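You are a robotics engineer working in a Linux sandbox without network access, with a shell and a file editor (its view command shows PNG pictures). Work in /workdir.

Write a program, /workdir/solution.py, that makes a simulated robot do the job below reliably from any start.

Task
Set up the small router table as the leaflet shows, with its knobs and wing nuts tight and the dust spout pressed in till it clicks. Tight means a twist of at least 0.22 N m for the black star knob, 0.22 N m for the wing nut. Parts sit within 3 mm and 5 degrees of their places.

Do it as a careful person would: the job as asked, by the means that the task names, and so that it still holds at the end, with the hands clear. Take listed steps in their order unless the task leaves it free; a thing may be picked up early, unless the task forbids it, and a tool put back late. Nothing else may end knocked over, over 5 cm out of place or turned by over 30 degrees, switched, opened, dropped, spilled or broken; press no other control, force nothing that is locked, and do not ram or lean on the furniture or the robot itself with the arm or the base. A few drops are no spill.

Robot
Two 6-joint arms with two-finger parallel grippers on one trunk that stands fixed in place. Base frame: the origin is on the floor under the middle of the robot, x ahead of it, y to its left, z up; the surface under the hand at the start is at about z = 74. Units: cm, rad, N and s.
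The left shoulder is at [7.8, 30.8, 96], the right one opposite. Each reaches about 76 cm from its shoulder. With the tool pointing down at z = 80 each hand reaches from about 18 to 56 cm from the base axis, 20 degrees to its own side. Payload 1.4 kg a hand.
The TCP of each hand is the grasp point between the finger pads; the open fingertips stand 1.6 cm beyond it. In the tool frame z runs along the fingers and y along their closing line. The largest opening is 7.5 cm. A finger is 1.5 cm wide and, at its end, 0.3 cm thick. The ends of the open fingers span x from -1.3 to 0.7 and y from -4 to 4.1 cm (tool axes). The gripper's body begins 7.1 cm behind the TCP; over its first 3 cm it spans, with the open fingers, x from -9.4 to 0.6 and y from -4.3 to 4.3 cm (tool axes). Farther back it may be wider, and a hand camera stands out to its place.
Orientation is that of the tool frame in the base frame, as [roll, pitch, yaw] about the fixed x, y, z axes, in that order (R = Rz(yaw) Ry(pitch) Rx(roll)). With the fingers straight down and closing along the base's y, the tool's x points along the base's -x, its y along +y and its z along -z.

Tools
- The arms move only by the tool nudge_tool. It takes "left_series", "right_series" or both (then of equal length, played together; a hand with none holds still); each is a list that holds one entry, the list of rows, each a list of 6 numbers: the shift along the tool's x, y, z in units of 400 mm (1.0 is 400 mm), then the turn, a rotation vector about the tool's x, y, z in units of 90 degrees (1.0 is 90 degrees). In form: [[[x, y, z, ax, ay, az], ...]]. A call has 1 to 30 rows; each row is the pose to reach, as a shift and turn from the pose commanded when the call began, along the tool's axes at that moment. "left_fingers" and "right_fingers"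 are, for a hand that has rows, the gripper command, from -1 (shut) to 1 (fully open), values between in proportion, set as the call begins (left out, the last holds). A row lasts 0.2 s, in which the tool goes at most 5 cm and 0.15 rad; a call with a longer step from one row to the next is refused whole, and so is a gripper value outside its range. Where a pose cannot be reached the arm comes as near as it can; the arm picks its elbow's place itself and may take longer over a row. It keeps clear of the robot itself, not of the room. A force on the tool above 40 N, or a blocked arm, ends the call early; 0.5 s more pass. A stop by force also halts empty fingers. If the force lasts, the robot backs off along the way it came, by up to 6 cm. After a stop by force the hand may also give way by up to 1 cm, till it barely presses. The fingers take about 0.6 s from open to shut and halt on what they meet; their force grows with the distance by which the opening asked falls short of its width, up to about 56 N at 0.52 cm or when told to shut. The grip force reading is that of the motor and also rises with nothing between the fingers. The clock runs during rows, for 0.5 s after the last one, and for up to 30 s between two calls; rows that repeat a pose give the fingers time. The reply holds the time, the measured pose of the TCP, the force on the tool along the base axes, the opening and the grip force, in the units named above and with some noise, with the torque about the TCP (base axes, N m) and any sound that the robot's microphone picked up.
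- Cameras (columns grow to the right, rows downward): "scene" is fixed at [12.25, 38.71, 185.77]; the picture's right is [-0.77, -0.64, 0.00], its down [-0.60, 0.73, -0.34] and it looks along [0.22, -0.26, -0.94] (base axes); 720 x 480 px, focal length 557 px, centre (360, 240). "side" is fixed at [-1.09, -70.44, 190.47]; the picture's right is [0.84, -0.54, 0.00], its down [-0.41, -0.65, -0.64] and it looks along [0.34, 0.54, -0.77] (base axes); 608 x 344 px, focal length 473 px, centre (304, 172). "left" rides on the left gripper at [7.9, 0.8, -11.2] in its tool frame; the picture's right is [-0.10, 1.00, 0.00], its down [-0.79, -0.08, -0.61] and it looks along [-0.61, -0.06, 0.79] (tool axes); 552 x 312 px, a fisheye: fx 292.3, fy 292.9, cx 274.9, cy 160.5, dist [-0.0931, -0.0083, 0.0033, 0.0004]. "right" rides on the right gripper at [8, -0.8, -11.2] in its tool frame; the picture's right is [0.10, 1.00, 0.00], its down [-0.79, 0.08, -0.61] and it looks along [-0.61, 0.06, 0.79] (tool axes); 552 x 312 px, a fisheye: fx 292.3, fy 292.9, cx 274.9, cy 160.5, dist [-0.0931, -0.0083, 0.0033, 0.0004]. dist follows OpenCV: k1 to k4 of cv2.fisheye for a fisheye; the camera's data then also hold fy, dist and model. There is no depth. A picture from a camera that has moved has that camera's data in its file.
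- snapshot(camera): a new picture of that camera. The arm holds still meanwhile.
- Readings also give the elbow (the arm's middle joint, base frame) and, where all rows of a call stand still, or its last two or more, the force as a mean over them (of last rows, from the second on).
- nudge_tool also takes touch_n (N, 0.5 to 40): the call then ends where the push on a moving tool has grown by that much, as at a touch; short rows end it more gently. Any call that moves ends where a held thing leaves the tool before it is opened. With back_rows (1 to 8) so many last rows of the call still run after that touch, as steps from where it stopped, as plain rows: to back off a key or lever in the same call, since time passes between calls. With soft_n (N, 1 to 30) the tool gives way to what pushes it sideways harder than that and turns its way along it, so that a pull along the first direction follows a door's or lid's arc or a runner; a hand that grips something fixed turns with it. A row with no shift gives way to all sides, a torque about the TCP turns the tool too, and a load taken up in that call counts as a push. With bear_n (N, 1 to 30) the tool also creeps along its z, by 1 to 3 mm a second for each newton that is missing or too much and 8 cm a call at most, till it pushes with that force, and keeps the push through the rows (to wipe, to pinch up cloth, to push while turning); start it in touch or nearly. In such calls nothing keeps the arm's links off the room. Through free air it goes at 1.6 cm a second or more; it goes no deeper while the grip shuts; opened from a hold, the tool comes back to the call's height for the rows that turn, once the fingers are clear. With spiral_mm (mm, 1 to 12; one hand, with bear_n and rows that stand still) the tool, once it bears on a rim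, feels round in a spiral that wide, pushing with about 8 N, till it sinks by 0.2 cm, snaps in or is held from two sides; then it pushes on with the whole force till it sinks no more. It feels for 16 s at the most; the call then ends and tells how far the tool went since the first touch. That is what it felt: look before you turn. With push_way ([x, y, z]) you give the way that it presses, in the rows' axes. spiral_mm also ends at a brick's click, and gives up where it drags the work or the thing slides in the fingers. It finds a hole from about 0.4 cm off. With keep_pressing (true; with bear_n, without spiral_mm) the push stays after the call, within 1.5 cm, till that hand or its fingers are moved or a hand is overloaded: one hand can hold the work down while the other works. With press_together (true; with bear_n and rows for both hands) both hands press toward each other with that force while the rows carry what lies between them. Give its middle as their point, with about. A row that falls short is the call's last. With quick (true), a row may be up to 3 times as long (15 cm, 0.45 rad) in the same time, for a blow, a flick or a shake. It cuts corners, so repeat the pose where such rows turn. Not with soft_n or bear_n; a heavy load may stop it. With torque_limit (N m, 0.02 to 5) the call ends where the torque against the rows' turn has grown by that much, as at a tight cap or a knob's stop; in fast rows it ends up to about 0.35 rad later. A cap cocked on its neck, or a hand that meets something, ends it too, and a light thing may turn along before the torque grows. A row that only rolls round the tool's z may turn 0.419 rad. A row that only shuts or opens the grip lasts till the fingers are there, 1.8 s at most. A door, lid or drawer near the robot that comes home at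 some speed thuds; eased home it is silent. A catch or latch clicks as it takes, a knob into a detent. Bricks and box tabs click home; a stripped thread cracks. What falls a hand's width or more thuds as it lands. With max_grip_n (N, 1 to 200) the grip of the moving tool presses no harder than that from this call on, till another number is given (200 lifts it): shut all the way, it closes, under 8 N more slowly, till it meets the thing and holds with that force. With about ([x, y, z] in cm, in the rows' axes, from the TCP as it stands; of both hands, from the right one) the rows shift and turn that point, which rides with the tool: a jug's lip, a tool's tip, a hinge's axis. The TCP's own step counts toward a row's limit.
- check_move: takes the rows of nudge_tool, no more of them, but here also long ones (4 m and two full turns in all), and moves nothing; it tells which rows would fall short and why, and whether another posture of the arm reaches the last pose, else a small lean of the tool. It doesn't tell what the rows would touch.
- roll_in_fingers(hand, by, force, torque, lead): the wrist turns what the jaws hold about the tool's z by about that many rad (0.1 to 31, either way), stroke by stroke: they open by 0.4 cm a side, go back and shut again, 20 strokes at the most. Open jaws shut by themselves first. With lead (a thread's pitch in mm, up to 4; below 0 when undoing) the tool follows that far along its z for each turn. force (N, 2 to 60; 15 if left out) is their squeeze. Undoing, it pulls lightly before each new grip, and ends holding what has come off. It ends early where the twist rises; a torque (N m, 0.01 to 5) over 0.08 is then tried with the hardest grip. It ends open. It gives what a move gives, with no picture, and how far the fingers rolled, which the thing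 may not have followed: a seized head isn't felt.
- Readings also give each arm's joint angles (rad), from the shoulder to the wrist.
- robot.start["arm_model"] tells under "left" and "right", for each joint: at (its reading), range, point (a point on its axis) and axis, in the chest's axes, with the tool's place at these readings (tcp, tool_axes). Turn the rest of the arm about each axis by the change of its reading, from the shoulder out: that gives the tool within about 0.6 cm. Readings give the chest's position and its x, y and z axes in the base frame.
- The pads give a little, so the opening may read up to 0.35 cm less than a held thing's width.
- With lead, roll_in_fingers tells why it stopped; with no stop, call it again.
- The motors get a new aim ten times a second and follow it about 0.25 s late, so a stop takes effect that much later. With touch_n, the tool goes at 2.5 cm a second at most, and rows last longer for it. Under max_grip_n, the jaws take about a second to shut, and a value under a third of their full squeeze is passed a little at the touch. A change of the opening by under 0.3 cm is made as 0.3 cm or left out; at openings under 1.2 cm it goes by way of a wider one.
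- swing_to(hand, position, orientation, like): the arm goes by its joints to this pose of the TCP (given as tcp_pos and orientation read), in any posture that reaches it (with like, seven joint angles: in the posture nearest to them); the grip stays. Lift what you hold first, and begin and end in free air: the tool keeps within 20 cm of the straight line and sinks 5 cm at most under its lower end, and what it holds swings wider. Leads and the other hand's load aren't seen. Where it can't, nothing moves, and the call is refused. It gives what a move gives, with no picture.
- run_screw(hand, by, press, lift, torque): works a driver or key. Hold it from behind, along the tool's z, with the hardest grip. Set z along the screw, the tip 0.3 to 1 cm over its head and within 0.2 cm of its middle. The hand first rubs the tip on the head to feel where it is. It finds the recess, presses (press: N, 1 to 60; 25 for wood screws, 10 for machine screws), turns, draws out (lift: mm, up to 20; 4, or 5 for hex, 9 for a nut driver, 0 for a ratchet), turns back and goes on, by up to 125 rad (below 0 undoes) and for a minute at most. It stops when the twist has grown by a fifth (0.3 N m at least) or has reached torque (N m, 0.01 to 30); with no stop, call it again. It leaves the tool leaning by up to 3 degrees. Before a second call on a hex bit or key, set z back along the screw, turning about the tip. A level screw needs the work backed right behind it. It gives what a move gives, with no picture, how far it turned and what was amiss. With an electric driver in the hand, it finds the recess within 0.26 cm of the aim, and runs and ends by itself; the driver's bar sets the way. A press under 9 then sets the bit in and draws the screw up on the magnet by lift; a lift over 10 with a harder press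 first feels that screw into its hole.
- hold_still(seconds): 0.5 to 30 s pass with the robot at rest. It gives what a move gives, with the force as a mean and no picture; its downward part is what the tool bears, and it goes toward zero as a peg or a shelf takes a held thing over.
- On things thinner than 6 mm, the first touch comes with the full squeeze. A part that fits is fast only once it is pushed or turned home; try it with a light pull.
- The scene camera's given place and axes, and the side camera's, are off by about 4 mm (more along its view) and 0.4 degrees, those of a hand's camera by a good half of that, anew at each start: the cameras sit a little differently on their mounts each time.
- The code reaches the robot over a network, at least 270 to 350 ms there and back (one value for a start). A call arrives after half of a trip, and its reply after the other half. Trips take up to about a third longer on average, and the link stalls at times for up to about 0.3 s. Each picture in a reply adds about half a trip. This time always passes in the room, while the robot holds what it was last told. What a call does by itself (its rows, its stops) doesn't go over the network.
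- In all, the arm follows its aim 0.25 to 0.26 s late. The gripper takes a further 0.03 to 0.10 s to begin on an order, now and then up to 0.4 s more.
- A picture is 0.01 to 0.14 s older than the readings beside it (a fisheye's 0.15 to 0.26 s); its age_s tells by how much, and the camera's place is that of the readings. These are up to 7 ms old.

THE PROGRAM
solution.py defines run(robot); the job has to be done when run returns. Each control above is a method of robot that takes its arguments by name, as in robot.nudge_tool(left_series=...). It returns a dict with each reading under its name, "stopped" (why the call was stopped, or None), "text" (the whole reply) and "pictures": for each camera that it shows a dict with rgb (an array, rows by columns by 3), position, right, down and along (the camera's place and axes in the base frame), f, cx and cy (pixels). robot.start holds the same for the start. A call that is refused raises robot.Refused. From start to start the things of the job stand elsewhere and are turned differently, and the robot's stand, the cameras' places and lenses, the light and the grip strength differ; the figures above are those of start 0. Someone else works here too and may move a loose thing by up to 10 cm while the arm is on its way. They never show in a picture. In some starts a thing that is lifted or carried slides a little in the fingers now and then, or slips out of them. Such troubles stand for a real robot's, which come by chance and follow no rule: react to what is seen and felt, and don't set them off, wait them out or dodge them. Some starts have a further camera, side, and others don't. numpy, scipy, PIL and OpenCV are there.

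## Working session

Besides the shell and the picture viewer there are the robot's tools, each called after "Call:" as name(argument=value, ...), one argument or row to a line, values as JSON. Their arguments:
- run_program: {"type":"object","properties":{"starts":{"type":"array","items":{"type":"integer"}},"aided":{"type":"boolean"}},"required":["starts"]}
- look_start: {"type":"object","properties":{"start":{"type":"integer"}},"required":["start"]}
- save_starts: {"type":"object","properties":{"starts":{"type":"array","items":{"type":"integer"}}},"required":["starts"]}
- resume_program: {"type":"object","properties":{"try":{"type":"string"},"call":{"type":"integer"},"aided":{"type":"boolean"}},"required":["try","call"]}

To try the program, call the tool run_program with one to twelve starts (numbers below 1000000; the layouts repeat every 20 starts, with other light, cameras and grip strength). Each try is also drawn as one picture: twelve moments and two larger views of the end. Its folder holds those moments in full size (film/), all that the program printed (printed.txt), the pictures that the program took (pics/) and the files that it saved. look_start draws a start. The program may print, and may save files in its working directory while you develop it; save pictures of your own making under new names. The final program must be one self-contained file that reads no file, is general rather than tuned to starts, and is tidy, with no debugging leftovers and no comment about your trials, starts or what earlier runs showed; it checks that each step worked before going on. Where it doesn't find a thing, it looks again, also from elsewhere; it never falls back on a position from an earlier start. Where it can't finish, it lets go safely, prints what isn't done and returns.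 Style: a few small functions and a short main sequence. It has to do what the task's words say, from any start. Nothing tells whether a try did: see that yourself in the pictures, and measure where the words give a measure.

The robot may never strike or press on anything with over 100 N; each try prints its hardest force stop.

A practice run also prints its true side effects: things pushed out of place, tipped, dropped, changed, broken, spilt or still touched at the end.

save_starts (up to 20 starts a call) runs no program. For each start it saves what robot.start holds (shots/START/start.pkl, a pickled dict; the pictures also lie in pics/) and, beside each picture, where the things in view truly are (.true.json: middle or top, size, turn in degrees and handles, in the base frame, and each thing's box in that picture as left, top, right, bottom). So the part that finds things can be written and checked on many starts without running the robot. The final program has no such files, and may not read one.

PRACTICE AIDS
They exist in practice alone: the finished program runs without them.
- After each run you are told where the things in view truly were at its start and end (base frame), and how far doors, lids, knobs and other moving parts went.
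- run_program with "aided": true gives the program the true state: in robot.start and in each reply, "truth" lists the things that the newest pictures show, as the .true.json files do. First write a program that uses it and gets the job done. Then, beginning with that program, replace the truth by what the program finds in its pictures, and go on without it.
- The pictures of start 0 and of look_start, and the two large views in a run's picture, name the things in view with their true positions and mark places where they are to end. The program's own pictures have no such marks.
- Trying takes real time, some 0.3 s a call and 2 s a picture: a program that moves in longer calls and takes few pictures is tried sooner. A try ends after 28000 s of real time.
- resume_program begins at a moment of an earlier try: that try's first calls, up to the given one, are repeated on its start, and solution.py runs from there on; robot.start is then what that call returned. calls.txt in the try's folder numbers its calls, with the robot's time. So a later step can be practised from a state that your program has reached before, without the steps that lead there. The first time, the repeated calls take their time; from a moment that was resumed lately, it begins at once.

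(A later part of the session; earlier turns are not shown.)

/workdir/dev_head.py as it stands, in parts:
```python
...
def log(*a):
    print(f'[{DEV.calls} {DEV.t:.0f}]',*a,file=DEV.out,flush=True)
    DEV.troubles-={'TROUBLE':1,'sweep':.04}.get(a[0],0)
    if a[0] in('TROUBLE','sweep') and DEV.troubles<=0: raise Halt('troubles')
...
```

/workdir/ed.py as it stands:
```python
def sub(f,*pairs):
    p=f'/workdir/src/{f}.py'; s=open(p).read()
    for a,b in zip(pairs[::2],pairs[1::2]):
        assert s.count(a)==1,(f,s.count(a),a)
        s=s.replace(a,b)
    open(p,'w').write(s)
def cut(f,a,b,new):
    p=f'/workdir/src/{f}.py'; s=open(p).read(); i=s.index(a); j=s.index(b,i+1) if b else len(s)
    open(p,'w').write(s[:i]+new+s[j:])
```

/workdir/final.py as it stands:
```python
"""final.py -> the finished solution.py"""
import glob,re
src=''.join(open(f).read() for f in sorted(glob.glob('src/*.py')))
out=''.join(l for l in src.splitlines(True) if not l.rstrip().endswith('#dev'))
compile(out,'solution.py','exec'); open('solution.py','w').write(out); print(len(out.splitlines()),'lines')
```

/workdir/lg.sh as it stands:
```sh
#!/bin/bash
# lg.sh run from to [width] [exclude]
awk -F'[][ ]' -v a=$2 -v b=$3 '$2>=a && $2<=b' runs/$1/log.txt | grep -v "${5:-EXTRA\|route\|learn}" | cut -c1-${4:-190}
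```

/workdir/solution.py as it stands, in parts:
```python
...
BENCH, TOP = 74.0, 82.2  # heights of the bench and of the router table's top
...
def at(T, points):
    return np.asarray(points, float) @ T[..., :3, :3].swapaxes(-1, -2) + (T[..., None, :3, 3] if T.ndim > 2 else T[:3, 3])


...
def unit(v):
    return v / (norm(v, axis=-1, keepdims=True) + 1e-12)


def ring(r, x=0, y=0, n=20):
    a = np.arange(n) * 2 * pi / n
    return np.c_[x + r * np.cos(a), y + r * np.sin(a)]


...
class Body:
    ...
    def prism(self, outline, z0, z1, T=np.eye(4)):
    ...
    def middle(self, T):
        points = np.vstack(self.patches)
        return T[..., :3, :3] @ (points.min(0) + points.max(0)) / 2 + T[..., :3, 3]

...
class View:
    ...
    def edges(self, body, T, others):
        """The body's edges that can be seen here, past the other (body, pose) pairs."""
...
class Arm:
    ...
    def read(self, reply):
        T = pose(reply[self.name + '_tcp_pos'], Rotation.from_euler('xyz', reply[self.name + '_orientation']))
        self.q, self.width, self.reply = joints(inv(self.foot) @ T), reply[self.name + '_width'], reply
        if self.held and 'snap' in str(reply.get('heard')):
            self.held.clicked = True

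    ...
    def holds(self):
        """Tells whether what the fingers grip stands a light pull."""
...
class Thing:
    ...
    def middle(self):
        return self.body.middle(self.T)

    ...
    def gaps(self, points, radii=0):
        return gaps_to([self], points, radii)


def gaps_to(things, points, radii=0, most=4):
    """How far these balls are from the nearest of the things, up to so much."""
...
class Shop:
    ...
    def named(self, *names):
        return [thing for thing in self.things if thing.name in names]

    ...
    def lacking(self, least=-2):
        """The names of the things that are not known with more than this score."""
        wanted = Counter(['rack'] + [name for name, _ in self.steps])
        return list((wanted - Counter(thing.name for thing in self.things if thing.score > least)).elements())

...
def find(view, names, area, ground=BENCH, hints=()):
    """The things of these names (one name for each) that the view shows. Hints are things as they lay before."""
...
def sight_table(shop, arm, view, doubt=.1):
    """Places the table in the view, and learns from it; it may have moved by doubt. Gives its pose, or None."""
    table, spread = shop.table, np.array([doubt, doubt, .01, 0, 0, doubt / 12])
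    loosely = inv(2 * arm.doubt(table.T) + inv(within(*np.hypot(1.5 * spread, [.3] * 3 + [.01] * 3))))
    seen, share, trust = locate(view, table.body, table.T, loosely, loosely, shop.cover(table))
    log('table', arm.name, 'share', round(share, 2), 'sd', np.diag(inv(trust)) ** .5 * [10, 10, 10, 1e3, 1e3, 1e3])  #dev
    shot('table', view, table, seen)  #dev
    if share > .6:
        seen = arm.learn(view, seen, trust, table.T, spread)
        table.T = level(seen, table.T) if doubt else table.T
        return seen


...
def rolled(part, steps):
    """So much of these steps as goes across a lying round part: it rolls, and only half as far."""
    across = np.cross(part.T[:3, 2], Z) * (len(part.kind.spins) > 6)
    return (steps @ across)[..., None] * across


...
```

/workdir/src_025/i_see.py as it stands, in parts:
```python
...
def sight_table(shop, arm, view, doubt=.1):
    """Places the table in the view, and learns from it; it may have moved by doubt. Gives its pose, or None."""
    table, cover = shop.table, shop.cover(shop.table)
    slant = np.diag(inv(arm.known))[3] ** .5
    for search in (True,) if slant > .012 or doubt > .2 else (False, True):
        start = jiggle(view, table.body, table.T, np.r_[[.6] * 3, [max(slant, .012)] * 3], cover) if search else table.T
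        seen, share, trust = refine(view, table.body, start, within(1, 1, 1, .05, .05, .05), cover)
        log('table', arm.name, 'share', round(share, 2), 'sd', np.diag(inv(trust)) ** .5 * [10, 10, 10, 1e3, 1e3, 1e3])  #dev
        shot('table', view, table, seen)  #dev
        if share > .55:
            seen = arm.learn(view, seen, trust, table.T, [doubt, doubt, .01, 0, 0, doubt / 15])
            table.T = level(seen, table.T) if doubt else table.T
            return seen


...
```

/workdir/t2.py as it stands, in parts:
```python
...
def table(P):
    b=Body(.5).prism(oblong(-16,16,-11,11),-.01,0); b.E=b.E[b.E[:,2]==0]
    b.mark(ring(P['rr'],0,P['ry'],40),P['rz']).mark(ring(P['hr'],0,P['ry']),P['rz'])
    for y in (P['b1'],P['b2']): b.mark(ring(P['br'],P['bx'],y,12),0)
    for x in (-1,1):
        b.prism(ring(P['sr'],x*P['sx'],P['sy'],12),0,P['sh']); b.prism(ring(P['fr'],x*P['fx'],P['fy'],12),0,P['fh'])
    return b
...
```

```bash
cd /workdir && ls runs/041_start125 | head; ./lg.sh 041_start122 596 604 200 "learn|noted" | tail -12; echo; ./lg.sh 041_start124 704 712 200 "learn|noted" | tail -12; echo; ./lg.sh 041_start125 196 232 200 "follow|noted" | tail -42
```

```text
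calls.txt
film
film.png
log.pkl
log.txt
pics
printed.txt
solution.py
[596 1514]    follow right 15 miss [ 3.13  3.04 -1.49  9.74 -9.51 -3.92]
[597 1514] part nut share 0.76 moved [ 0.59 -4.6  -0.05 -0.01 -0.02 -4.24] truth None
[597 1514] learn right 0.0 [ 0.    0.    0.03 -3.16  1.45 -0.  ]
[598 1516]    follow right 3 miss [-0.55  0.47 -0.24 -4.11  1.56  9.85]
[599 1516] part nut share 0.7 moved [-0.71  0.1  -0.31 -0.08 -0.01 -0.76] truth None
[599 1516] learn right 0.0 [ 0.    0.   -0.32 -1.36 -0.16 -0.  ]
[600 1519]    follow right 5 miss [-0.49  3.11  7.31 -5.07  4.87  6.04]
[601 1520]    follow right 2 miss [-0.59  2.94  6.25 -6.21  6.14  5.48]
[602 1522]    follow right 2 miss [-0.69  3.03  6.25 -6.24  6.11  5.48]
[603 1523]    follow right 2 miss [-0.69  3.03  6.16 -6.24  6.11  5.48]
[603 1523] TROUBLE the right hand does not get where it should

[704 1852]    follow right 23 miss [ 0.26  0.22  0.15 10.01 -2.18 -0.3 ]
[705 1852] part nut share 0.71 moved [ 2.77 -3.12  0.26  0.    0.02  0.64] truth None
[705 1852] learn right 0.5 [  0.     0.    -1.4  -23.16 -35.81  -0.  ]
[706 1854]    follow right 3 miss [ 0.36 -1.89 -0.19  1.03  1.9  -2.97]
[707 1854] part nut share 0.66 moved [ 0.54 -0.58  0.15 -0.03 -0.01 -0.07] truth None
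[707 1854] learn right 0.2 [ 0.    0.   -1.47 -0.61 -0.26 -0.  ]
[708 1857]    follow right 5 miss [-3.97  1.54  6.92  2.19  4.18  3.29]
[709 1858]    follow right 2 miss [-2.96  2.35  5.72 -5.32  5.01  1.52]
[710 1860]    follow right 2 miss [-2.87  2.48  5.65 -5.51  5.39  2.59]
[711 1861]    follow right 2 miss [-2.96  2.47  5.65 -6.15  4.62  3.61]
[711 1861] TROUBLE the right hand does not get where it should

[203 569] route right [ 10.64 -56.97 101.99] len 101.0 gap [3.2 4. ] 3.2
[205 582]    follow right 35 miss [ 1.84  0.09  0.89 -5.48 -1.68  3.69]
[205 582] route left [36.38 -7.92 80.58] len 121.0 gap [4.   2.76] 3.3
[207 594]    follow left 42 miss [ 0.16 -0.87 -0.14 -1.97 -0.48  4.82]
[208 594] part knob share 0.61 moved [ 1.77  0.79 -0.93 -2.98  2.76 -0.94] truth None
[208 594] learn left 0.9 [  0.     0.    -0.21 -51.97  48.96   0.  ]
[209 596]    follow left 3 miss [ 1.79  0.57 -0.32 -1.02 -4.09  3.96]
[210 596] part knob share 0.58 moved [ 2.04  1.76 -0.32 -0.08 -0.03  0.19] truth None
[210 596] learn left 0.0 [ 0.    0.   -0.52 -1.46 -0.48 -0.  ]
[211 599]    follow left 5 miss [-1.95 -0.42 -0.97  2.4  -1.23 -4.58]
[212 601] grip knob 3.5 F [-1.9, 0.8, 3.9] M [0.03, -0.07, 0.06] w 3.5 lag [  8.  31.   7. -15.  13.  13.]
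[213 603]    follow left 4 miss [-0.28 -0.39  0.26 -0.55 -0.03  0.19]
[214 603] held knob share 0.6 moved [-0.55 -0.01  0.37 -0.11  2.04  0.1 ] truth None w 3.5
[214 603] STATE held
[214 603] route left [47.36 11.21 88.46] len 35.0 gap [3.28 1.7 ] 2.4
[215 608]    follow left 13 miss [-1.98  2.79 -3.66  3.52 16.5   4.72]
[216 610]    follow left 3 miss [0.43 0.24 1.06 0.97 2.06 1.25]
[217 610] table left share 0.59 sd [0.4  0.59 0.57 3.83 5.85 3.06]
[217 610] held knob share 0.58 moved [ 0.09  0.15 -0.26  0.15 -0.73 -0.06] truth None w 3.5
[217 610] TROUBLE the table is not where it was
[220 615]    follow left 4 miss [-0.82 -0.13 -1.03 -1.33  4.85  1.1 ]
[220 615] pull 0.6967024428317217 F [1.4, -0.6, -2.0] M [-0.05, -0.05, 0.01] w 3.5 lag [ -1. -41. -25.  20.  -2.   1.]
[221 618]    follow left 6 miss [0.81 0.75 0.11 2.3  0.21 0.15]
[221 618] route left [37.38 51.88 79.3 ] len 98.0 gap [3.07 3.3 ] 3.3
[223 629]    follow left 34 miss [-0.26 -1.04 -0.92 -0.77 -1.28 -1.95]
[224 629] held knob share 0.48 moved [-0.12 -0.09  0.08 -0.07 -1.79  0.01] truth None w 3.5
[225 631]    follow left 4 miss [-1.52 -0.16 -1.32 -4.6   0.48  3.57]
[226 633]    follow left 3 miss [-0.05  0.67  2.31  4.98 -0.53  3.38]
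[228 637]    follow left 6 miss [ 0.37 -0.32  0.31  1.87 -1.81 -4.03]
[229 638] route left [ 10.64  56.93 101.99] len 65.0 gap [2.32 4.  ] 2.9
[231 646]    follow left 23 miss [ 0.5  -0.47 -0.11 -2.71  3.98 -2.68]
[232 646] table seen scene 0.88 [-0.35 -0.06  0.08  0.    0.   -0.  ]
[232 646]    noted guard [ 49.43 -23.73  75.3 ] 0.9 [0.9  0.99] None
[232 646]    noted riser [40.19 67.09 74.6 ] 0.79 [0.83 0.93] None
[232 646]    noted rack [ 58.46 -12.99  74.58] 0.74 [0.92 0.72] None
[232 646]    noted featherboard [50.76 61.14 74.6 ] 0.71 [0.88 0.72] None
[232 646]    noted knob [37.86 51.77 75.17] 0.63 [0.76 0.76] None
[232 646]    noted spout [66.61 60.05 75.92] 0.62 [0.75 0.75] None
[232 646]    noted knob [ 61.53 -26.98  75.17] 0.6 [0.72 0.75] None
[232 646]    noted block [ 64.55 -15.71  75.39] 0.56 [0.68 0.75] None
[232 646]    noted nut [ 35.89 -13.61  74.52] 0.56 [0.58 0.94] None
[232 646]    noted nut [ 72.72 -11.42  74.51] 0.47 [0.58 0.74] None
```

```bash
cd /workdir && ./lg.sh 041_start126 566 592 200 "learn|follow" | tail -32; echo;  for r in 138 139; do grep -h "STOP" runs/041_start$r/log.txt | cut -c1-140; done; for d in runs/041*; do echo $d $(grep -c "\] peck" $d/log.txt) $(grep "\] check" $d/log.txt | awk '{print $4":"$5}' | tr '\n' ' '); done
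```

```text
[567 1445]    follow right 22 miss [ 1.01  0.11  1.2  -2.87 -6.35  0.75]
[568 1445] part nut share 0.75 moved [-0.4   1.25  0.17  0.03 -0.01  0.13] truth None
[568 1445] learn right 0.1 [  0.     0.    -0.14  17.61 -16.93   0.  ]
[569 1448]    follow right 3 miss [ 0.33  1.49  0.63  3.26 -5.08 -3.32]
[570 1448] part nut share 0.69 moved [-1.29  0.96 -0.03  0.07 -0.01 -0.33] truth None
[570 1448] learn right 0.0 [ 0.    0.   -0.29  1.22 -0.2   0.  ]
[571 1450]    follow right 5 miss [-1.18 -1.48  3.79 -2.52  8.34  4.75]
[572 1452] grip nut 3.48 F [0.7, -3.1, 7.6] M [-0.08, -0.1, -0.01] w 3.48 lag [ 10.  33.  14. -34.  21.  13.]
[573 1454]    follow right 4 miss [ 2.97 -0.22 -0.68  1.6  -6.22  0.18]
[574 1454] held nut share 0.74 moved [ 0.34  0.03 -0.11 -0.05  0.32  0.06] truth None w 3.48
[574 1454] route right [36.84 -9.67 79.6 ] len 66.0 gap [2.73 2.88] 3.1
[576 1463]    follow right 23 miss [-1.85 -0.14 -2.26 -3.08 10.93 -2.91]
[577 1463] held nut share 0.58 moved [ 0.04 -0.08  0.58  0.06 -0.64 -0.06] truth None w 3.48
[578 1466]    follow right 4 miss [-1.54 -0.01 -1.01 -5.8   6.62  0.31]
[579 1468]    follow right 5 miss [ 0.71  0.1   1.52  0.72 -1.72 -1.72]
[581 1472]    follow right 6 miss [ 0.11  0.82 -0.79 -2.97 -1.07  0.08]
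[581 1472] examine nut [37.08 -9.49 75.19]
[581 1472] route right [41.16 -7.5  79.76] len 91.0 gap [2.13 3.43] 2.6
[583 1480]    follow right 32 miss [-0.09 -0.3   0.96  2.39 -1.97 -2.02]
[584 1480] TROUBLE the nut is lost from sight
[588 1486]    follow right 6 miss [ 0.32 -0.96 -1.64  1.94  0.33 -1.37]
[588 1486] route right [ 10.65 -56.95 102.  ] len 101.0 gap [4. 4.] 4.0
[590 1495]    follow right 35 miss [-0.23  3.41  2.93  9.66 -2.09  4.94]
[591 1495] table seen scene 0.92 [-0.07 -0.13  0.08  0.    0.   -0.  ]
[591 1495]    noted rack [ 56.87 -19.11  74.6 ] 0.75 [0.91 0.75] None
[591 1495]    noted guard [ 38.63 -34.67  75.29] 0.74 [0.86 0.81] None
[591 1495]    noted block [ 63.55 -19.83  75.9 ] 0.68 [0.87 0.68] None
[591 1495]    noted nut [ 32.9  -19.07  75.08] 0.63 [0.68 0.91] None
[591 1495]    noted nut [62.58 -8.3  74.63] 0.57 [0.62 0.89] None
[592 1495] table seen side 0.96 [ 0.02 -0.05 -0.11 -0.    0.   -0.  ]
[592 1495] examine nut [ 32.9  -19.07  75.08]
[592 1495] route right [ 36.64 -15.91  79.59] len 91.0 gap [4.   3.36] 3.5

[629 1633] STOP {'stopped': 'stopped in row 5 (right hand): the held thing left the tool; the commanded pose is now the measured one', 'stop
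[551 1478] STOP {'stopped': 'stopped in row 5 (left hand): the held thing left the tool; the commanded pose is now the measured one', 'stopp
runs/041_start120 14 fence:0.88 washer:1.0 washer:0.81 riser:0.9 featherboard:0.89 guard:0.89 block:0.96
runs/041_start121 14 fence:0.94 washer:0.88 washer:0.88 riser:0.97 featherboard:0.91 guard:0.77 block:0.94
runs/041_start122 16 fence:0.94 washer:0.8 washer:0.97 riser:0.87 featherboard:0.93 guard:0.87 block:0.97
runs/041_start124 20 fence:0.8 washer:0.96 washer:0.96 riser:0.85 featherboard:0.84 guard:0.92 block:0.92
runs/041_start125 34 fence:0.78 washer:0.87 washer:0.83 riser:0.95 featherboard:0.88 guard:0.76 block:0.96
runs/041_start126 26 fence:0.92 washer:0.86 washer:0.78 riser:0.75 featherboard:0.73 guard:0.82 block:1.0
runs/041_start129 26 fence:0.94 washer:0.93 washer:0.84 riser:0.9 featherboard:0.91 guard:0.77 block:0.91
runs/041_start133 19 fence:0.88 washer:0.84 washer:0.85 riser:0.86 featherboard:0.86 guard:0.77 block:0.98
runs/041_start136 21 fence:0.92 washer:0.78 washer:0.69 riser:0.72 featherboard:0.89 guard:0.81 block:0.96
runs/041_start137 0
runs/041_start138 15 fence:0.93 washer:0.89 washer:0.77 riser:0.77 featherboard:0.84 guard:0.85 block:0.95
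runs/041_start139 16 fence:0.88 washer:0.89 washer:0.98 riser:0.86 featherboard:0.84 guard:0.93 block:0.99
```

```bash
cd /workdir && for d in runs/041* runs/040*; do echo $d $(grep "\] table \(left\|right\) share" $d/log.txt | awk '{print $6}' | sort -n | head -8 | tr '\n' ' ') '|' $(grep "\] check" $d/log.txt | awk '{print $5}' | sort -n | head -2 | tr '\n' ' '); done; for d in runs/041*; do echo $d; grep -B1 "\] DONE \(knob\|nut\)" $d/log.txt >/dev/null; python3 - $d <<'EOF'
import sys,re
last=None;o=[]
for l in open(sys.argv[1]+'/log.txt'):
    if '] screw' in l: last=l
    if '] DONE knob' in l or '] DONE nut' in l:
        m=re.search(r'screw (\S+) (\S+).*M \[(.*?)\]',last); o.append(f"{l.split()[3]} a{m[1]} h{m[2]} M{m[3].split(',')[2]}")
print('  ',' | '.join(o))
EOF
done
```

```text
runs/041_start120 0.59 0.74 0.74 0.74 0.74 0.75 0.76 0.77 | 0.81 0.88
runs/041_start121 0.73 0.75 0.75 0.76 0.77 0.79 0.8 0.81 | 0.77 0.88
runs/041_start122 0.79 0.79 0.81 0.81 0.82 0.83 0.83 0.83 | 0.8 0.87
runs/041_start124 0.69 0.7 0.71 0.72 0.72 0.72 0.73 0.76 | 0.8 0.84
runs/041_start125 0.59 0.61 0.66 0.67 0.67 0.67 0.68 0.7 | 0.76 0.78
runs/041_start126 0.75 0.77 0.79 0.81 0.81 0.81 0.82 0.82 | 0.73 0.75
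runs/041_start129 0.73 0.74 0.74 0.76 0.77 0.78 0.78 0.8 | 0.77 0.84
runs/041_start133 0.69 0.75 0.8 0.8 0.81 0.81 0.81 0.81 | 0.77 0.84
runs/041_start136 0.7 0.72 0.72 0.72 0.73 0.73 0.74 0.76 | 0.69 0.72
runs/041_start137 0.82 0.84 0.85 0.85 0.86 0.86 0.86 0.87 |
runs/041_start138 0.72 0.72 0.74 0.74 0.77 0.81 0.82 0.82 | 0.77 0.77
runs/041_start139 0.8 0.81 0.81 0.82 0.82 0.82 0.82 0.82 | 0.84 0.86
runs/040_start103 0.76 0.8 0.81 0.82 0.83 0.83 0.83 0.84 | 0.78 0.84
runs/040_start107 0.81 0.83 0.83 0.83 0.84 0.84 0.84 0.85 | 0.76 0.83
runs/040_start108 0.73 0.75 0.76 0.76 0.78 0.78 0.78 0.78 | 0.77 0.78
runs/040_start110 0.75 0.76 0.78 0.79 0.79 0.79 0.79 0.8 | 0.76 0.84
runs/040_start111 0.81 0.81 0.81 0.82 0.83 0.83 0.84 0.84 | 0.76 0.77
runs/040_start112 0.7 0.7 0.74 0.8 0.81 0.82 0.82 0.82 | 0.77 0.78
runs/040_start114 0.76 0.76 0.77 0.78 0.78 0.78 0.78 0.79 | 0.76 0.86
runs/040_start115 0.72 0.73 0.75 0.76 0.76 0.76 0.76 0.79 | 0.83 0.84
runs/040_start116 0.66 0.7 0.72 0.74 0.76 0.76 0.76 0.77 | 0.67 0.75
runs/040_start119 0.79 0.79 0.8 0.8 0.8 0.81 0.81 0.82 | 0.72 0.79
runs/040_start82 0.02 0.07 0.09 0.11 0.13 0.73 0.79 0.8 | 0.83 0.89
runs/040_start99 0.71 0.73 0.75 0.76 0.76 0.78 0.78 0.78 | 0.8 0.81
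runs/041_start120
   knob a0.47 h0.66 M 0.63 | knob a0.47 h0.66 M 0.61 | nut a2.52 h0.14 M 0.45 | nut a2.54 h0.14 M 0.46
runs/041_start121
   knob a0.47 h0.66 M 0.58 | knob a0.47 h0.66 M 0.56 | nut a2.19 h0.19 M 0.39 | nut a2.26 h0.18 M 0.4
runs/041_start122
   knob a0.45 h0.66 M 0.47 | knob a0.47 h0.66 M 0.66 | nut a2.29 h0.17 M 0.44 | nut a2.29 h0.17 M 0.41
runs/041_start124
   knob a0.47 h0.66 M 0.58 | knob a0.47 h0.66 M 0.47 | nut a-0.26 h0.09 M 0.4 | nut a-0.34 h0.1 M 0.49
runs/041_start125
   knob a0.47 h0.66 M 0.66 | knob a0.47 h0.66 M 0.59 | nut a-0.27 h0.09 M 0.6 | nut a-0.27 h0.09 M 0.55
runs/041_start126
   knob a0.47 h0.66 M 0.67 | knob a0.43 h0.66 M 0.63 | nut a2.5 h0.14 M 0.48 | nut a2.29 h0.17 M 0.42
runs/041_start129
   knob a0.47 h0.66 M 0.59 | knob a0.47 h0.66 M 0.6 | nut a-0.34 h0.1 M 0.47 | nut a-0.3 h0.09 M 0.56
runs/041_start133
   knob a0.43 h0.66 M 0.56 | knob a0.39 h0.67 M 0.55 | nut a2.81 h0.1 M 0.49 | nut a2.29 h0.17 M 0.39
runs/041_start136
   knob a0.37 h0.68 M 0.51 | knob a0.47 h0.66 M 0.62 | nut a2.29 h0.17 M 0.4 | nut a2.29 h0.17 M 0.39
runs/041_start137
   
runs/041_start138
   knob a0.47 h0.66 M 0.63 | knob a0.46 h0.66 M 0.57 | nut a2.29 h0.17 M 0.46 | nut a-0.59 h0.13 M 0.42
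runs/041_start139
   knob a0.47 h0.66 M 0.58 | knob a0.47 h0.66 M 0.59 | nut a2.56 h0.13 M 0.4 | nut a-0.25 h0.09 M 0.56
```

View /workdir/runs/041_start125/film.png

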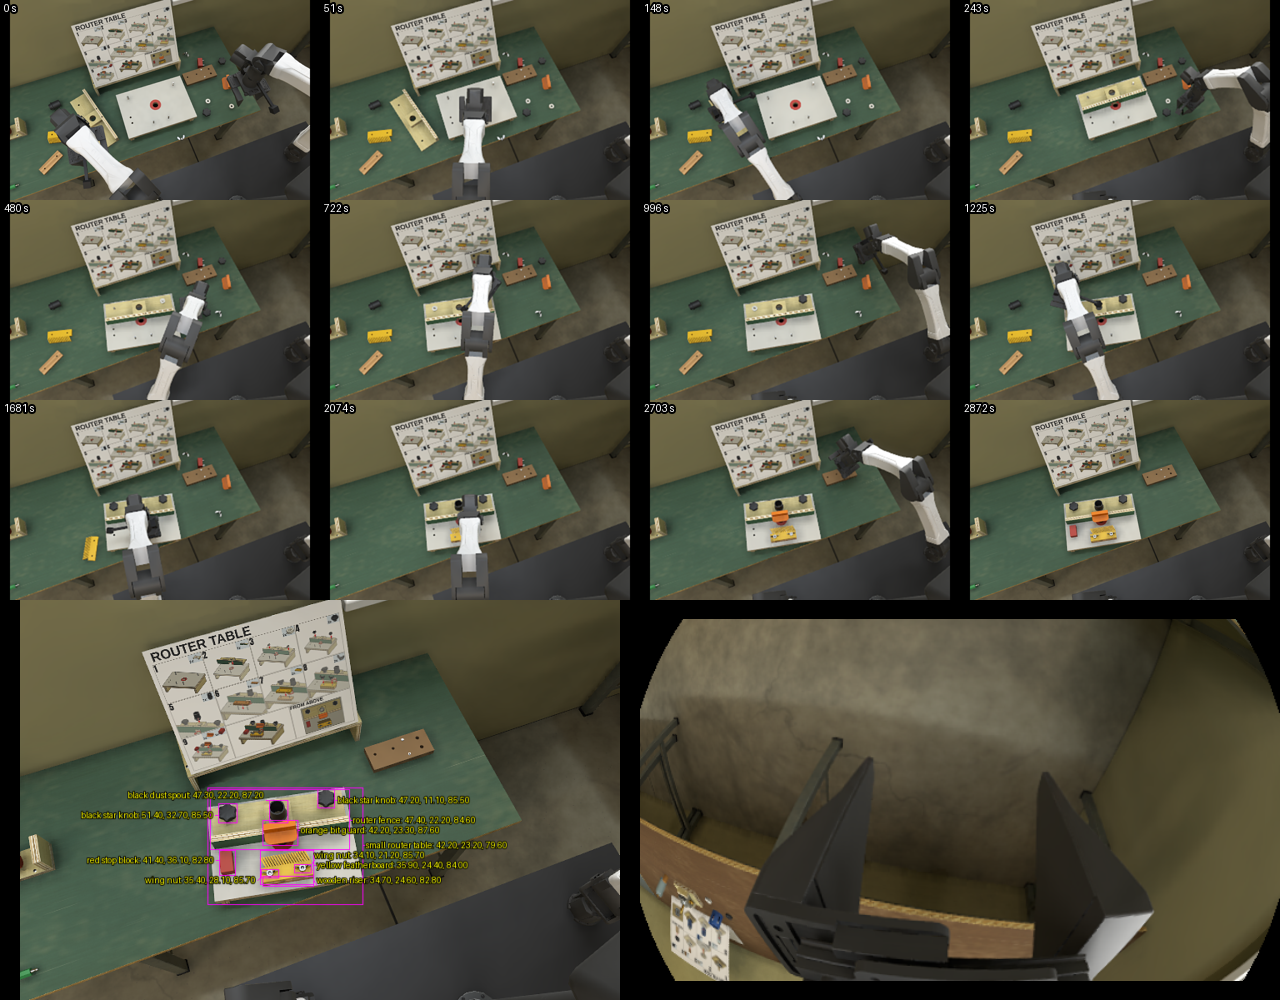

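```bash
cd /workdir && for d in runs/041*; do python3 - $d <<'EOF'
import sys,re
import numpy as np
seq=[]
for l in open(sys.argv[1]+'/log.txt'):
    if '] screw' in l:
        m=re.search(r'screw (\S+) (\S+) \[(.*?)\].*M \[(.*?)\] w (\S+) lag \[(.*?)\]',l); seq.append((float(m[4].split(',')[2]),float(m[6].split()[-1]),float(m[5]),float(m[3].split()[-1])))
    if '] DONE knob' in l or '] DONE nut' in l:
        a=np.array(seq); seq=[]
        if 'nut' in l: print(sys.argv[1][-3:],l.split()[3],'free M %.2f lag %.0f'%(np.median(a[:-3,0]),np.median(a[:-3,1])),'last M',a[-5:,0],'lag',a[-3:,1],'w',a[-3:,2])
EOF
done
```

```text
120 nut free M 0.07 lag 30 last M [0.09 0.11 0.26 0.38 0.45] lag [42. 63. 63.] w [1.32 1.33 1.36]
120 nut free M 0.09 lag 32 last M [0.11 0.09 0.22 0.37 0.46] lag [42. 60. 70.] w [1.32 1.32 1.34]
121 nut free M 0.08 lag 26 last M [0.12 0.12 0.12 0.21 0.39] lag [29. 30. 58.] w [1.33 1.33 1.33]
121 nut free M 0.08 lag 27 last M [0.09 0.07 0.09 0.18 0.4 ] lag [25. 36. 57.] w [1.33 1.33 1.33]
122 nut free M 0.08 lag 24 last M [0.1  0.13 0.14 0.24 0.44] lag [28. 35. 59.] w [1.32 1.32 1.32]
122 nut free M 0.07 lag 24 last M [0.07 0.06 0.13 0.24 0.41] lag [29. 39. 54.] w [1.32 1.32 1.32]
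124 nut free M 0.08 lag 23 last M [0.09 0.08 0.18 0.17 0.4 ] lag [27. 34. 52.] w [1.33 1.33 1.33]
124 nut free M 0.07 lag 23 last M [0.09 0.2  0.35 0.38 0.49] lag [50. 52. 65.] w [1.33 1.35 1.38]
125 nut free M 0.07 lag 26 last M [0.17 0.24 0.36 0.29 0.6 ] lag [51. 44. 79.] w [1.35 1.38 1.38]
125 nut free M 0.09 lag 28 last M [0.11 0.24 0.37 0.19 0.55] lag [50. 37. 75.] w [1.32 1.38 1.38]
126 nut free M 0.07 lag 25 last M [0.07 0.12 0.22 0.38 0.48] lag [35. 49. 66.] w [1.32 1.32 1.35]
126 nut free M 0.09 lag 26 last M [0.11 0.11 0.11 0.25 0.42] lag [25. 41. 59.] w [1.32 1.32 1.32]
129 nut free M 0.08 lag 21 last M [0.13 0.2  0.37 0.34 0.47] lag [48. 49. 63.] w [1.33 1.36 1.36]
129 nut free M 0.09 lag 23 last M [0.09 0.21 0.35 0.28 0.56] lag [45. 44. 73.] w [1.33 1.36 1.36]
133 nut free M 0.07 lag 20 last M [0.14 0.25 0.38 0.18 0.49] lag [50. 28. 56.] w [1.33 1.36 1.36]
133 nut free M 0.07 lag 23 last M [0.09 0.08 0.07 0.21 0.39] lag [28. 37. 54.] w [1.33 1.33 1.33]
136 nut free M 0.08 lag 27 last M [0.11 0.09 0.15 0.26 0.4 ] lag [33. 40. 62.] w [1.33 1.33 1.35]
136 nut free M 0.09 lag 27 last M [0.09 0.11 0.14 0.21 0.39] lag [26. 40. 56.] w [1.33 1.33 1.33]
138 nut free M 0.08 lag 22 last M [0.08 0.04 0.14 0.29 0.46] lag [26. 41. 51.] w [1.33 1.33 1.33]
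138 nut free M 0.08 lag 24 last M [0.05 0.1  0.25 0.35 0.42] lag [34. 53. 56.] w [1.33 1.33 1.37]
139 nut free M 0.08 lag 21 last M [0.07 0.09 0.21 0.38 0.4 ] lag [35. 50. 61.] w [1.33 1.33 1.37]
139 nut free M 0.07 lag 21 last M [0.07 0.17 0.35 0.37 0.56] lag [53. 53. 64.] w [1.33 1.37 1.37]
```

```bash
cd /workdir && cat > /tmp/e.py <<'EOF'
from ed import *
sub('i_see', "    if share > .6:\n        seen = arm.learn", "    if share > .55:\n        seen = arm.learn")
EOF
PYTHONPATH=. python3 /tmp/e.py; python3 final.py; cat > /tmp/lint.py <<'EOF'
import ast,builtins,re
src=open('solution.py').read(); tree=ast.parse(src)
loads=[n.id for n in ast.walk(tree) if isinstance(n,ast.Name) and isinstance(n.ctx,ast.Load)]+[n.attr for n in ast.walk(tree) if isinstance(n,ast.Attribute) and isinstance(n.ctx,ast.Load)]
for n in ast.walk(tree):
    if isinstance(n,(ast.FunctionDef,ast.ClassDef)) and n.name not in loads and n.name not in('run','__init__'): print('unused def',n.name)
    if isinstance(n,ast.Attribute) and isinstance(n.ctx,ast.Store) and n.attr not in loads: print('unused attr',n.attr)
    if isinstance(n,(ast.Import,ast.ImportFrom)):
        for a in n.names:
            if (a.asname or a.name) not in loads: print('unused import',a.name)
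    if isinstance(n,ast.FunctionDef):
        st={x.id for x in ast.walk(n) if isinstance(x,ast.Name) and isinstance(x.ctx,ast.Store)}|{a.arg for a in n.args.args}
        ld={x.id for x in ast.walk(n) if isinstance(x,ast.Name) and isinstance(x.ctx,ast.Load)}
        if st-ld-{'_','self'}: print('unused local',n.name,st-ld-{'_','self'})
        if n.end_lineno-n.lineno>24: print('long',n.name,n.end_lineno-n.lineno+1)
for n in tree.body:
    if isinstance(n,ast.Assign):
        for x in ast.walk(n):
            if isinstance(x,ast.Name) and isinstance(x.ctx,ast.Store) and x.id not in loads: print('unused const',x.id)
defined={x.id for x in ast.walk(tree) if isinstance(x,ast.Name) and isinstance(x.ctx,ast.Store)}|{a.arg for x in ast.walk(tree) if isinstance(x,ast.arguments) for a in x.args+([x.vararg] if x.vararg else [])}|{n.name for n in ast.walk(tree) if isinstance(n,(ast.FunctionDef,ast.ClassDef,ast.ExceptHandler))}|{a.asname or a.name for n in ast.walk(tree) if isinstance(n,(ast.Import,ast.ImportFrom)) for a in n.names}|set(dir(builtins))
print('undefined',{n.id for n in ast.walk(tree) if isinstance(n,ast.Name)}-defined)
L=[len(l) for l in src.splitlines()]; print('lines',len(L),'>130:',sum(x>130 for x in L),'>140:',sum(x>140 for x in L),'max',max(L))
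EOF
python3 /tmp/lint.py; grep -n "open(\|print(\|truth\|pickle\|#dev\|log(" solution.py | grep -v "np.log"; awk 'length>138{print FILENAME":"FNR": "length}' solution.py | tr '\n' ' '
```

```text
1807 lines
long best_haul 27
undefined set()
lines 1807 >130: 27 >140: 10 max 160
631:# A colour is log(red / green), log(blue / green) and log(green), less the bench's, then how far each may stray.
1804:        print(f'Stopped, as {trouble}. Not done:', ', '.join(name for name, _ in shop.steps))
solution.py:436: 144 solution.py:479: 139 solution.py:619: 141 solution.py:793: 145 solution.py:942: 140 solution.py:1009: 151 solution.py:1039: 145 solution.py:1323: 152 solution.py:1346: 148 solution.py:1353: 152 solution.py:1363: 160 solution.py:1692: 155 
```

```bash
cd /workdir && sed -n 1,100p src/b_body.py
```

```text
# ---------------------------------------------------------------- shapes

class Body:
    """A shape: its edges (place, tangent, the normals of both faces, rounded or not), the patches that bear
    its colour, and its convex solids, by their planes and by their corners."""

    def __init__(self, step, bevel=0):
        self.step, self.bevel, self.edges, self.patches, self.solids, self.corners = step, bevel, np.zeros((0, 13)), [], [], []

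    def edge(self, a, b, n1, n2, T, rounded=False):
        n = max(1, round(norm(b - a) / self.step))
        places = at(T, a + (b - a) * ((np.arange(n) + .5) / n)[:, None] - self.bevel * (n1 + n2) * (n1 @ n2 < .5))
        rest = np.r_[(np.array([unit(b - a), n1, n2]) @ T[:3, :3].T).ravel(), rounded]
        self.edges = np.vstack([self.edges, np.c_[places, np.tile(rest, (n, 1))]])

    def solid(self, points):
        self.solids.append(np.unique(ConvexHull(points).equations.round(5), axis=0))
        self.corners.append(np.array(points, float))
        return self

    def prism(self, outline, z0, z1, T=np.eye(4)):
        A = np.c_[outline, np.zeros(len(outline))]
        B = np.roll(A, -1, 0)
        normals = unit(np.cross(B - A, Z))
        for a, b, n, before in zip(A, B, normals, np.roll(normals, 1, 0)):
            self.edge(a + Z * z1, b + Z * z1, Z, n, T)
            self.edge(a + Z * z0, b + Z * z0, -Z, n, T)
            self.edge(a + Z * z0, a + Z * z1, n, before, T, n @ before > .8)
        self.patches.append(at(T, np.vstack([A + Z * z0, A + Z * z1])))
        return self.solid(self.patches[-1])

    def mark(self, outline, z, T=np.eye(4)):
        A = np.c_[outline, np.full(len(outline), z)]
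        for a, b in zip(A, np.roll(A, -1, 0)):
            self.edge(a, b, Z, Z, T)
        self.patches.append(at(T, A))
        return self

    def joined(self, other, T, edges):
        """This shape together with another one at pose T, with or without its edges."""
        both, E = Body(self.step), other.edges[:None if edges else 0]
        turned = (E[:, 3:12].reshape(-1, 3) @ T[:3, :3].T).reshape(-1, 9)
        both.edges = np.vstack([self.edges, np.c_[at(T, E[:, :3]), turned, E[:, 12]]])
        both.patches, both.solids = self.patches, self.solids + [planes @ inv(T) for planes in other.solids]
        both.corners = self.corners + [at(T, corners) for corners in other.corners]
        return both

    def resting(self, T, ground=BENCH):
        """The pose T, raised or lowered onto the ground."""
        return shift(z=ground - self.floor(T)) @ T

    def floor(self, T):
        return at(T, np.vstack(self.corners))[..., 2].min(-1)

    def middle(self, T):
        points = np.vstack(self.patches)
        return T[..., :3, :3] @ (points.min(0) + points.max(0)) / 2 + T[..., :3, 3]

    def size(self):
        return norm(np.ptp(np.vstack(self.patches), axis=0))

    def hides(self, eye, points, slack):
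        """Which points lie in or behind the shape, shrunk by slack, as seen from eye."""
        hidden = np.zeros(len(points), bool)
        for planes in self.solids:
            rate = (points - eye) @ planes[:, :3].T + 1e-9
            t = -(planes[:, :3] @ eye + planes[:, 3] + slack) / rate
            hidden |= np.where(rate < 0, t, 0).max(1) < np.where(rate > 0, t, 1).min(1).clip(None, 1)
        return hidden


def table_shape():
    body = Body(.5).mark(oblong(-16, 16, -11, 11), 0).mark(ring(2.57, 0, .4, 40), 0).mark(ring(1.25, 0, .4), 0)
    body.solid([(x, y, z) for x in (-16, 16) for y in (-11, 11) for z in (-8.2, 0)])
    for side in (-1, 1):
        body.mark(ring(.38, -12.5, -3.2 + 1.4 * side, 12), 0)
        body.prism(ring(.4, 11 * side, 7.15, 12), 0, 2.7).prism(ring(.27, 3.5 * side, -7.68, 12), 0, 3)
    return body


def fence_shape():
    body = Body(.5).prism(oblong(-15, 15, -3.3, 4.7), 0, 1.2).prism(oblong(-15, 15, -4.7, -3.3), 0, 4.8)
    body.prism(oblong(-3, 3, -3.3, 2.7), 1.2, 3.6).mark(ring(1.48, 0, -.1), 3.6)
    for side in (-1, 1):
        body.mark(ring(.4, 11 * side, 1.9, 12), 1.2).mark(ring(.28, 2.5 * side, -4, 12), 4.8)
    return body


def board_shape(outline, y):
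    return Body(.4, .03).prism(np.array(outline), 0, 1.2).mark(ring(.34, -3.5, y, 12), 1.2).mark(ring(.34, 3.5, y, 12), 1.2)


def knob_shape():
    body = Body(.3).prism(ring(1, n=36) * (1.95 - .18 * np.cos(np.arange(36) * pi / 3))[:, None], 1.32, 2.34)
    body.solids[0][:, 3] += .2  # the hull would hide the hollows between the lobes
    return body.prism(ring(.97), 0, 1.32)
```

```bash
cd /workdir && for f in src/*.py; do grep -v "#dev$" $f | awk -v f=$f 'length>131{print f": "$0}'; done
```

```text
src/b_body.py:     trunk=Body(9).prism(oblong(-20, 18.7, -45, 45), 77, 87.5).prism(ring(8.5, 6, 30, 8), 87, 103).prism(ring(8.5, 6, -30, 8), 87, 103),
src/c_cam.py:     points = at(sides, [(0, y + beside, -z) for y in (-1.4, 1.4) for z in (1.7, 2, 2.3) for beside in (-.65, 0, .65)]).reshape(-1, 3)
src/d_kin.py:     fingers = [(x, side * (width / 2 + r), z, r) for z, back, r in rows for x in np.linspace(back + r, .7 - r, 4) for side in (-1, 1)]
src/d_kin.py:     return np.array(fingers + body + [(-4.4, 0, -13, 4.2), (-4.4, 0, -19, 4.2), (3.5, 0, -14, 2), *((8.5, y, -11.4, 2.1) for y in (-1.6, 1.6))])
src/e_arm.py:         steps = [between(T, self.camera() @ inv(self.camera(self.error + change)) @ T) for change in np.linalg.cholesky(inv(self.known)).T]
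src/e_arm.py:             rows = [(between(np.eye(4), T) / np.repeat([40, pi / 2], 3)).tolist() for T in inv(links(self.aim)[3]) @ links(part)[3]]
src/f_kinds.py:     def __init__(self, colour, symmetry, rests=((X, 0),), usual=1, downs=(), rightings=(), grips=(), travel=0, lean=.8, weight=0, share=.35):
src/f_kinds.py:     nut=Kind((.23, .13, .1, .13, .2, 1.4), 2, [(X, 0), (X, pi / 2), (X, 1.99)], 3, [(X, .2), (X, pi / 2)], travel=.5, lean=.2, share=.18,
src/f_kinds.py:     block=Kind((1, .08, -.3, .45, .22, .7), 2, [(Y, 0), (Y, pi / 2), (Y, .8), (Y, pi), (X, pi / 2)], 3, [(Y, 0), (Y, pi / 2), (Y, 1.9)],
src/g_find.py:         fits = [(scores[k], *refine(view, body, poses[k], LYING, reaches=reaches)[1::-1]) for k in (best + half) % len(poses) if scores[k] > .25]
src/g_find.py:         for n, (score, _, T) in enumerate(sorted(fits, key=merit)[:-5:-1] if view.k or ground == TOP else ()):  # it may lean on something
src/h_plan.py:     return np.where((room.min(-1) < .025) | (bend < .6), np.inf, (60 * (.12 - room).clip(0) ** 2).sum(-1) + 20 * (1 - bend).clip(0) ** 2)
src/h_plan.py:     return shop.arms[a], take @ choice[0][g], choice[1][g], poses[stage + 1] @ put @ inv(take), goal is not None and stage == len(poses) - 2
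src/h_plan.py:     rolls, leans, sides, far, down = combinations(np.arange(-4, 5) * .42, np.arange(-1, 6) * .19, (-.4, 0, .4), np.arange(7) * 3 + distance, (.33, .5))
src/h_plan.py:     cost += (rolls - posture[0]) ** 2 + 3 * (leans - posture[1]) ** 2 if posture else .1 * rolls ** 2 - 5 * unit(eyes - middle)[:, 2]
src/i_see.py:     found = [thing for thing in find(view, names, area, hints=hints) if thing.score > SURE - .1 * any(thing.name == hint.name for hint in hints)]
src/i_see.py:         if part.name in shop.lacking() and shop.table.gaps(part.middle(), 7) < 3 and gaps_to(shop.named(part.name), part.middle()) > 2:
src/j_hand.py:         end = np.r_[(middle + way * ((outline - middle) @ way).min() + step)[:2], max(outline[:, 2].min(), outline[:, 2].max() - 1.5)]
src/j_hand.py:     costs = sum(blocked * (5 if thing in shop.loose() and thing.name != 'fence' and thing is not stuck else 999) for thing, blocked in blocking.items())
src/j_hand.py:     ways, gains = at(part.T, part.body.edges[::7, :3]) + steps[:, None, None] * np.linspace(0, 1, 9)[:, None, None], steps - rolled(part, steps) / 2
src/j_hand.py:     for cost, k, hold in sorted(((cost + poor, k, hold) for k, cost in enumerate(costs) for hold, poor in holds.items()), key=lambda way: way[0])[:400]:
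src/j_hand.py:     cost, *plan = min(((*best_drag(shop, arm, part), arm) for arm in shop.arms if arm.distance(part.middle()) < 80), key=lambda plan: plan[0], default=[np.inf])
src/j_hand.py:         stow(shop, blocking[0], [Thing(part.name, shift(*step * k + [x, y, 0]) @ part.T) for k in (0, 1, 2) for x, y in ring(3, n=4)])
src/k_job.py:     seen, share, _ = max((refine(view, part.body, T, within(.1, .1, .3, .02, .02, .1), [(shop.table.body, table)]) for T in poses), key=lambda fit: fit[1])
```

```bash
cd /workdir && cp solution.py /tmp/before.py && cat > /tmp/e.py <<'EOF'
from ed import *
def wrap(f,*items):
    for before,after,indent in items:
        sub(f,before+' '+after if not after.startswith('.') else before+after,before+'\n'+' '*indent+after)
sub('b_body',"77, 87.5).prism(ring(8.5, 6, 30, 8), 87, 103).prism(","77, 87.5)\n                 .prism(ring(8.5, 6, 30, 8), 87, 103).prism(")
wrap('c_cam',("for z in (1.7, 2, 2.3)","for beside in",24))
wrap('d_kin',("for z, back, r in rows","for x in np.linspace",15),("(3.5, 0, -14, 2),","*((8.5",38))
wrap('e_arm',("@ T)","for change in",17),("pi / 2], 3)).tolist()","for T in inv(",20))
wrap('f_kinds',("rightings=(), grips=(),","travel=0",17),("[(X, .2), (X, pi / 2)],","travel=.5, lean=.2, share=.18,\n             grips",13),
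  ("(Y, pi), (X, pi / 2)], 3,","[(Y, 0), (Y, pi / 2), (Y, 1.9)],\n               rightings",15))
sub('f_kinds',"share=.18,\n             grips","share=.18, grips","(Y, 1.9)],\n               rightings=[(X, pi / 2)], travel=1.2, grips","(Y, 1.9)], rightings=[(X, pi / 2)], travel=1.2,\n               grips")
wrap('g_find',("reaches=reaches)[1::-1])","for k in (best",16))
sub('g_find',"ground == TOP else ()):  # it may lean on something\n            if not n or score > .45 and max(fits, key=merit)[1] < .75:","ground == TOP else ()):\n            if not n or score > .45 and max(fits, key=merit)[1] < .75:  # it may lean on something")
wrap('h_plan',("(bend < .6), np.inf,","(60 *",20),("np.arange(-1, 6) * .19, (-.4, 0, .4),","np.arange(7)",50))
sub('h_plan',"    return shop.arms[a], take @ choice[0][g], choice[1][g], poses[stage + 1] @ put @ inv(take), goal is not None and stage == len(poses) - 2",
 "    return (shop.arms[a], take @ choice[0][g], choice[1][g], poses[stage + 1] @ put @ inv(take),\n            goal is not None and stage == len(poses) - 2)",
 "    cost += (rolls - posture[0]) ** 2 + 3 * (leans - posture[1]) ** 2 if posture else .1 * rolls ** 2 - 5 * unit(eyes - middle)[:, 2]",
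 "    cost += ((rolls - posture[0]) ** 2 + 3 * (leans - posture[1]) ** 2 if posture\n             else .1 * rolls ** 2 - 5 * unit(eyes - middle)[:, 2])")
wrap('i_see',("find(view, names, area, hints=hints)","if thing.score",13))
sub('i_see',"        if part.name in shop.lacking() and shop.table.gaps(part.middle(), 7) < 3 and gaps_to(shop.named(part.name), part.middle()) > 2:",
 "        if (part.name in shop.lacking() and shop.table.gaps(part.middle(), 7) < 3\n                and gaps_to(shop.named(part.name), part.middle()) > 2):")
wrap('j_hand',("+ step)[:2],","max(outline",20),("else 999)","for thing, blocked",16),("in holds.items()),","key=lambda way",32),("< 80),","key=lambda plan",22),("+ [x, y, 0]) @ part.T)","for k in (0, 1, 2)",33))
sub('j_hand',"    ways, gains = at(part.T, part.body.edges[::7, :3]) + steps[:, None, None] * np.linspace(0, 1, 9)[:, None, None], steps - rolled(part, steps) / 2",
 "    ways, gains = (at(part.T, part.body.edges[::7, :3]) + steps[:, None, None] * np.linspace(0, 1, 9)[:, None, None],\n                   steps - rolled(part, steps) / 2)")
wrap('k_job',("[(shop.table.body, table)])","for T in poses), key",26))
EOF
PYTHONPATH=. python3 /tmp/e.py && python3 final.py && python3 -c "
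import ast
print(ast.dump(ast.parse(open('/tmp/before.py').read()))==ast.dump(ast.parse(open('solution.py').read())))" && python3 /tmp/lint.py && sed -n '/^WHITE/,/^FENCE/p' solution.py
```

```text
1829 lines
True
long drag 27
long best_haul 27
undefined set()
lines 1829 >130: 3 >140: 0 max 131
WHITE, BLACK = (.23, .16, .8, .13, .15, .5), (.22, .18, -.6, .12, .15, .65)
KINDS = dict(
    table=Kind(WHITE, 1), leaflet=Kind((.25, .05, .7, .16, .25, .55), 1), rack=Kind((.45, -.1, .05, .18, .22, .4), 2),
    stud=Kind(WHITE, 24, grips=[(0, 0, .6, X, .6, 0)]),
    fence=Kind((.29, -.1, .55, .13, .2, .65), 1, travel=2.7, weight=2.5, share=.48,
               grips=[(0, -.8, 2.5, X, 6, 0), (0, -4, 4.45, Y, 1.4, .6), *((x, -4, 3.3, Y, 1.4, 1.5) for x in (-5, 5))]),
    washer=Kind((.23, .16, .68, .13, .15, .65), 24, grips=[(0, 0, .4, X, 2.4, 0)], travel=1.5, share=.27),
    knob=Kind(BLACK, 6, [(X, 0), (X, pi), (X, 1), (X, pi / 2)], rightings=[(X, 1.25), (X, pi / 2)],
              grips=[(0, 0, 1.8, X, 3.6, 0)], travel=.7, lean=.3, share=.2),
    spout=Kind(BLACK, 24, [(Y, 0), (Y, 1.65), (Y, pi)], 2, travel=1.2, lean=.2, share=.23,
               grips=[(0, 0, 3.2, Y, 3.4, 0), (0, 0, 2.6, Z, 5.2, 1)]),
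    riser=Kind((.46, -.15, .45, .16, .22, .45), 2, grips=[(0, 0, .6, Y, 3.6, 0)], travel=3),
    featherboard=Kind((.42, -.9, .5, .25, .6, .6), 1, grips=[(0, 0, .6, Y, 5.6, 0)], travel=1.8),
    nut=Kind((.23, .13, .1, .13, .2, 1.4), 2, [(X, 0), (X, pi / 2), (X, 1.99)], 3, [(X, .2), (X, pi / 2)],
             travel=.5, lean=.2, share=.18, grips=[(0, 0, 1.6, X, 3.6, 0), (0, 0, .85, Z, 1.7, 1.5)]),
    guard=Kind((.72, -.55, .05, .3, .75, .7), 1, [(X, .37), (X, 0), (X, -pi / 2), (X, 2.46), (X, pi)],
               rightings=[(X, 0), (X, -pi / 2), (X, -1.8), (X, pi)], travel=1.2,
               grips=[(0, 1.3, 2.4, X, 7, 8), *((x, 1.3, 2.7, Y, 1.4, abs(x) / 9) for x in (-2.2, 0, 2.2))]),
    block=Kind((1, .08, -.3, .45, .22, .7), 2, [(Y, 0), (Y, pi / 2), (Y, .8), (Y, pi), (X, pi / 2)], 3,
               [(Y, 0), (Y, pi / 2), (Y, 1.9)], rightings=[(X, pi / 2)], travel=1.2,
               grips=[(0, 0, 2.5, X, 2.8, 0), (0, 0, 2.5, Y, 4.8, .1)]))

FENCE = shift(0, 5.25, 0)
```

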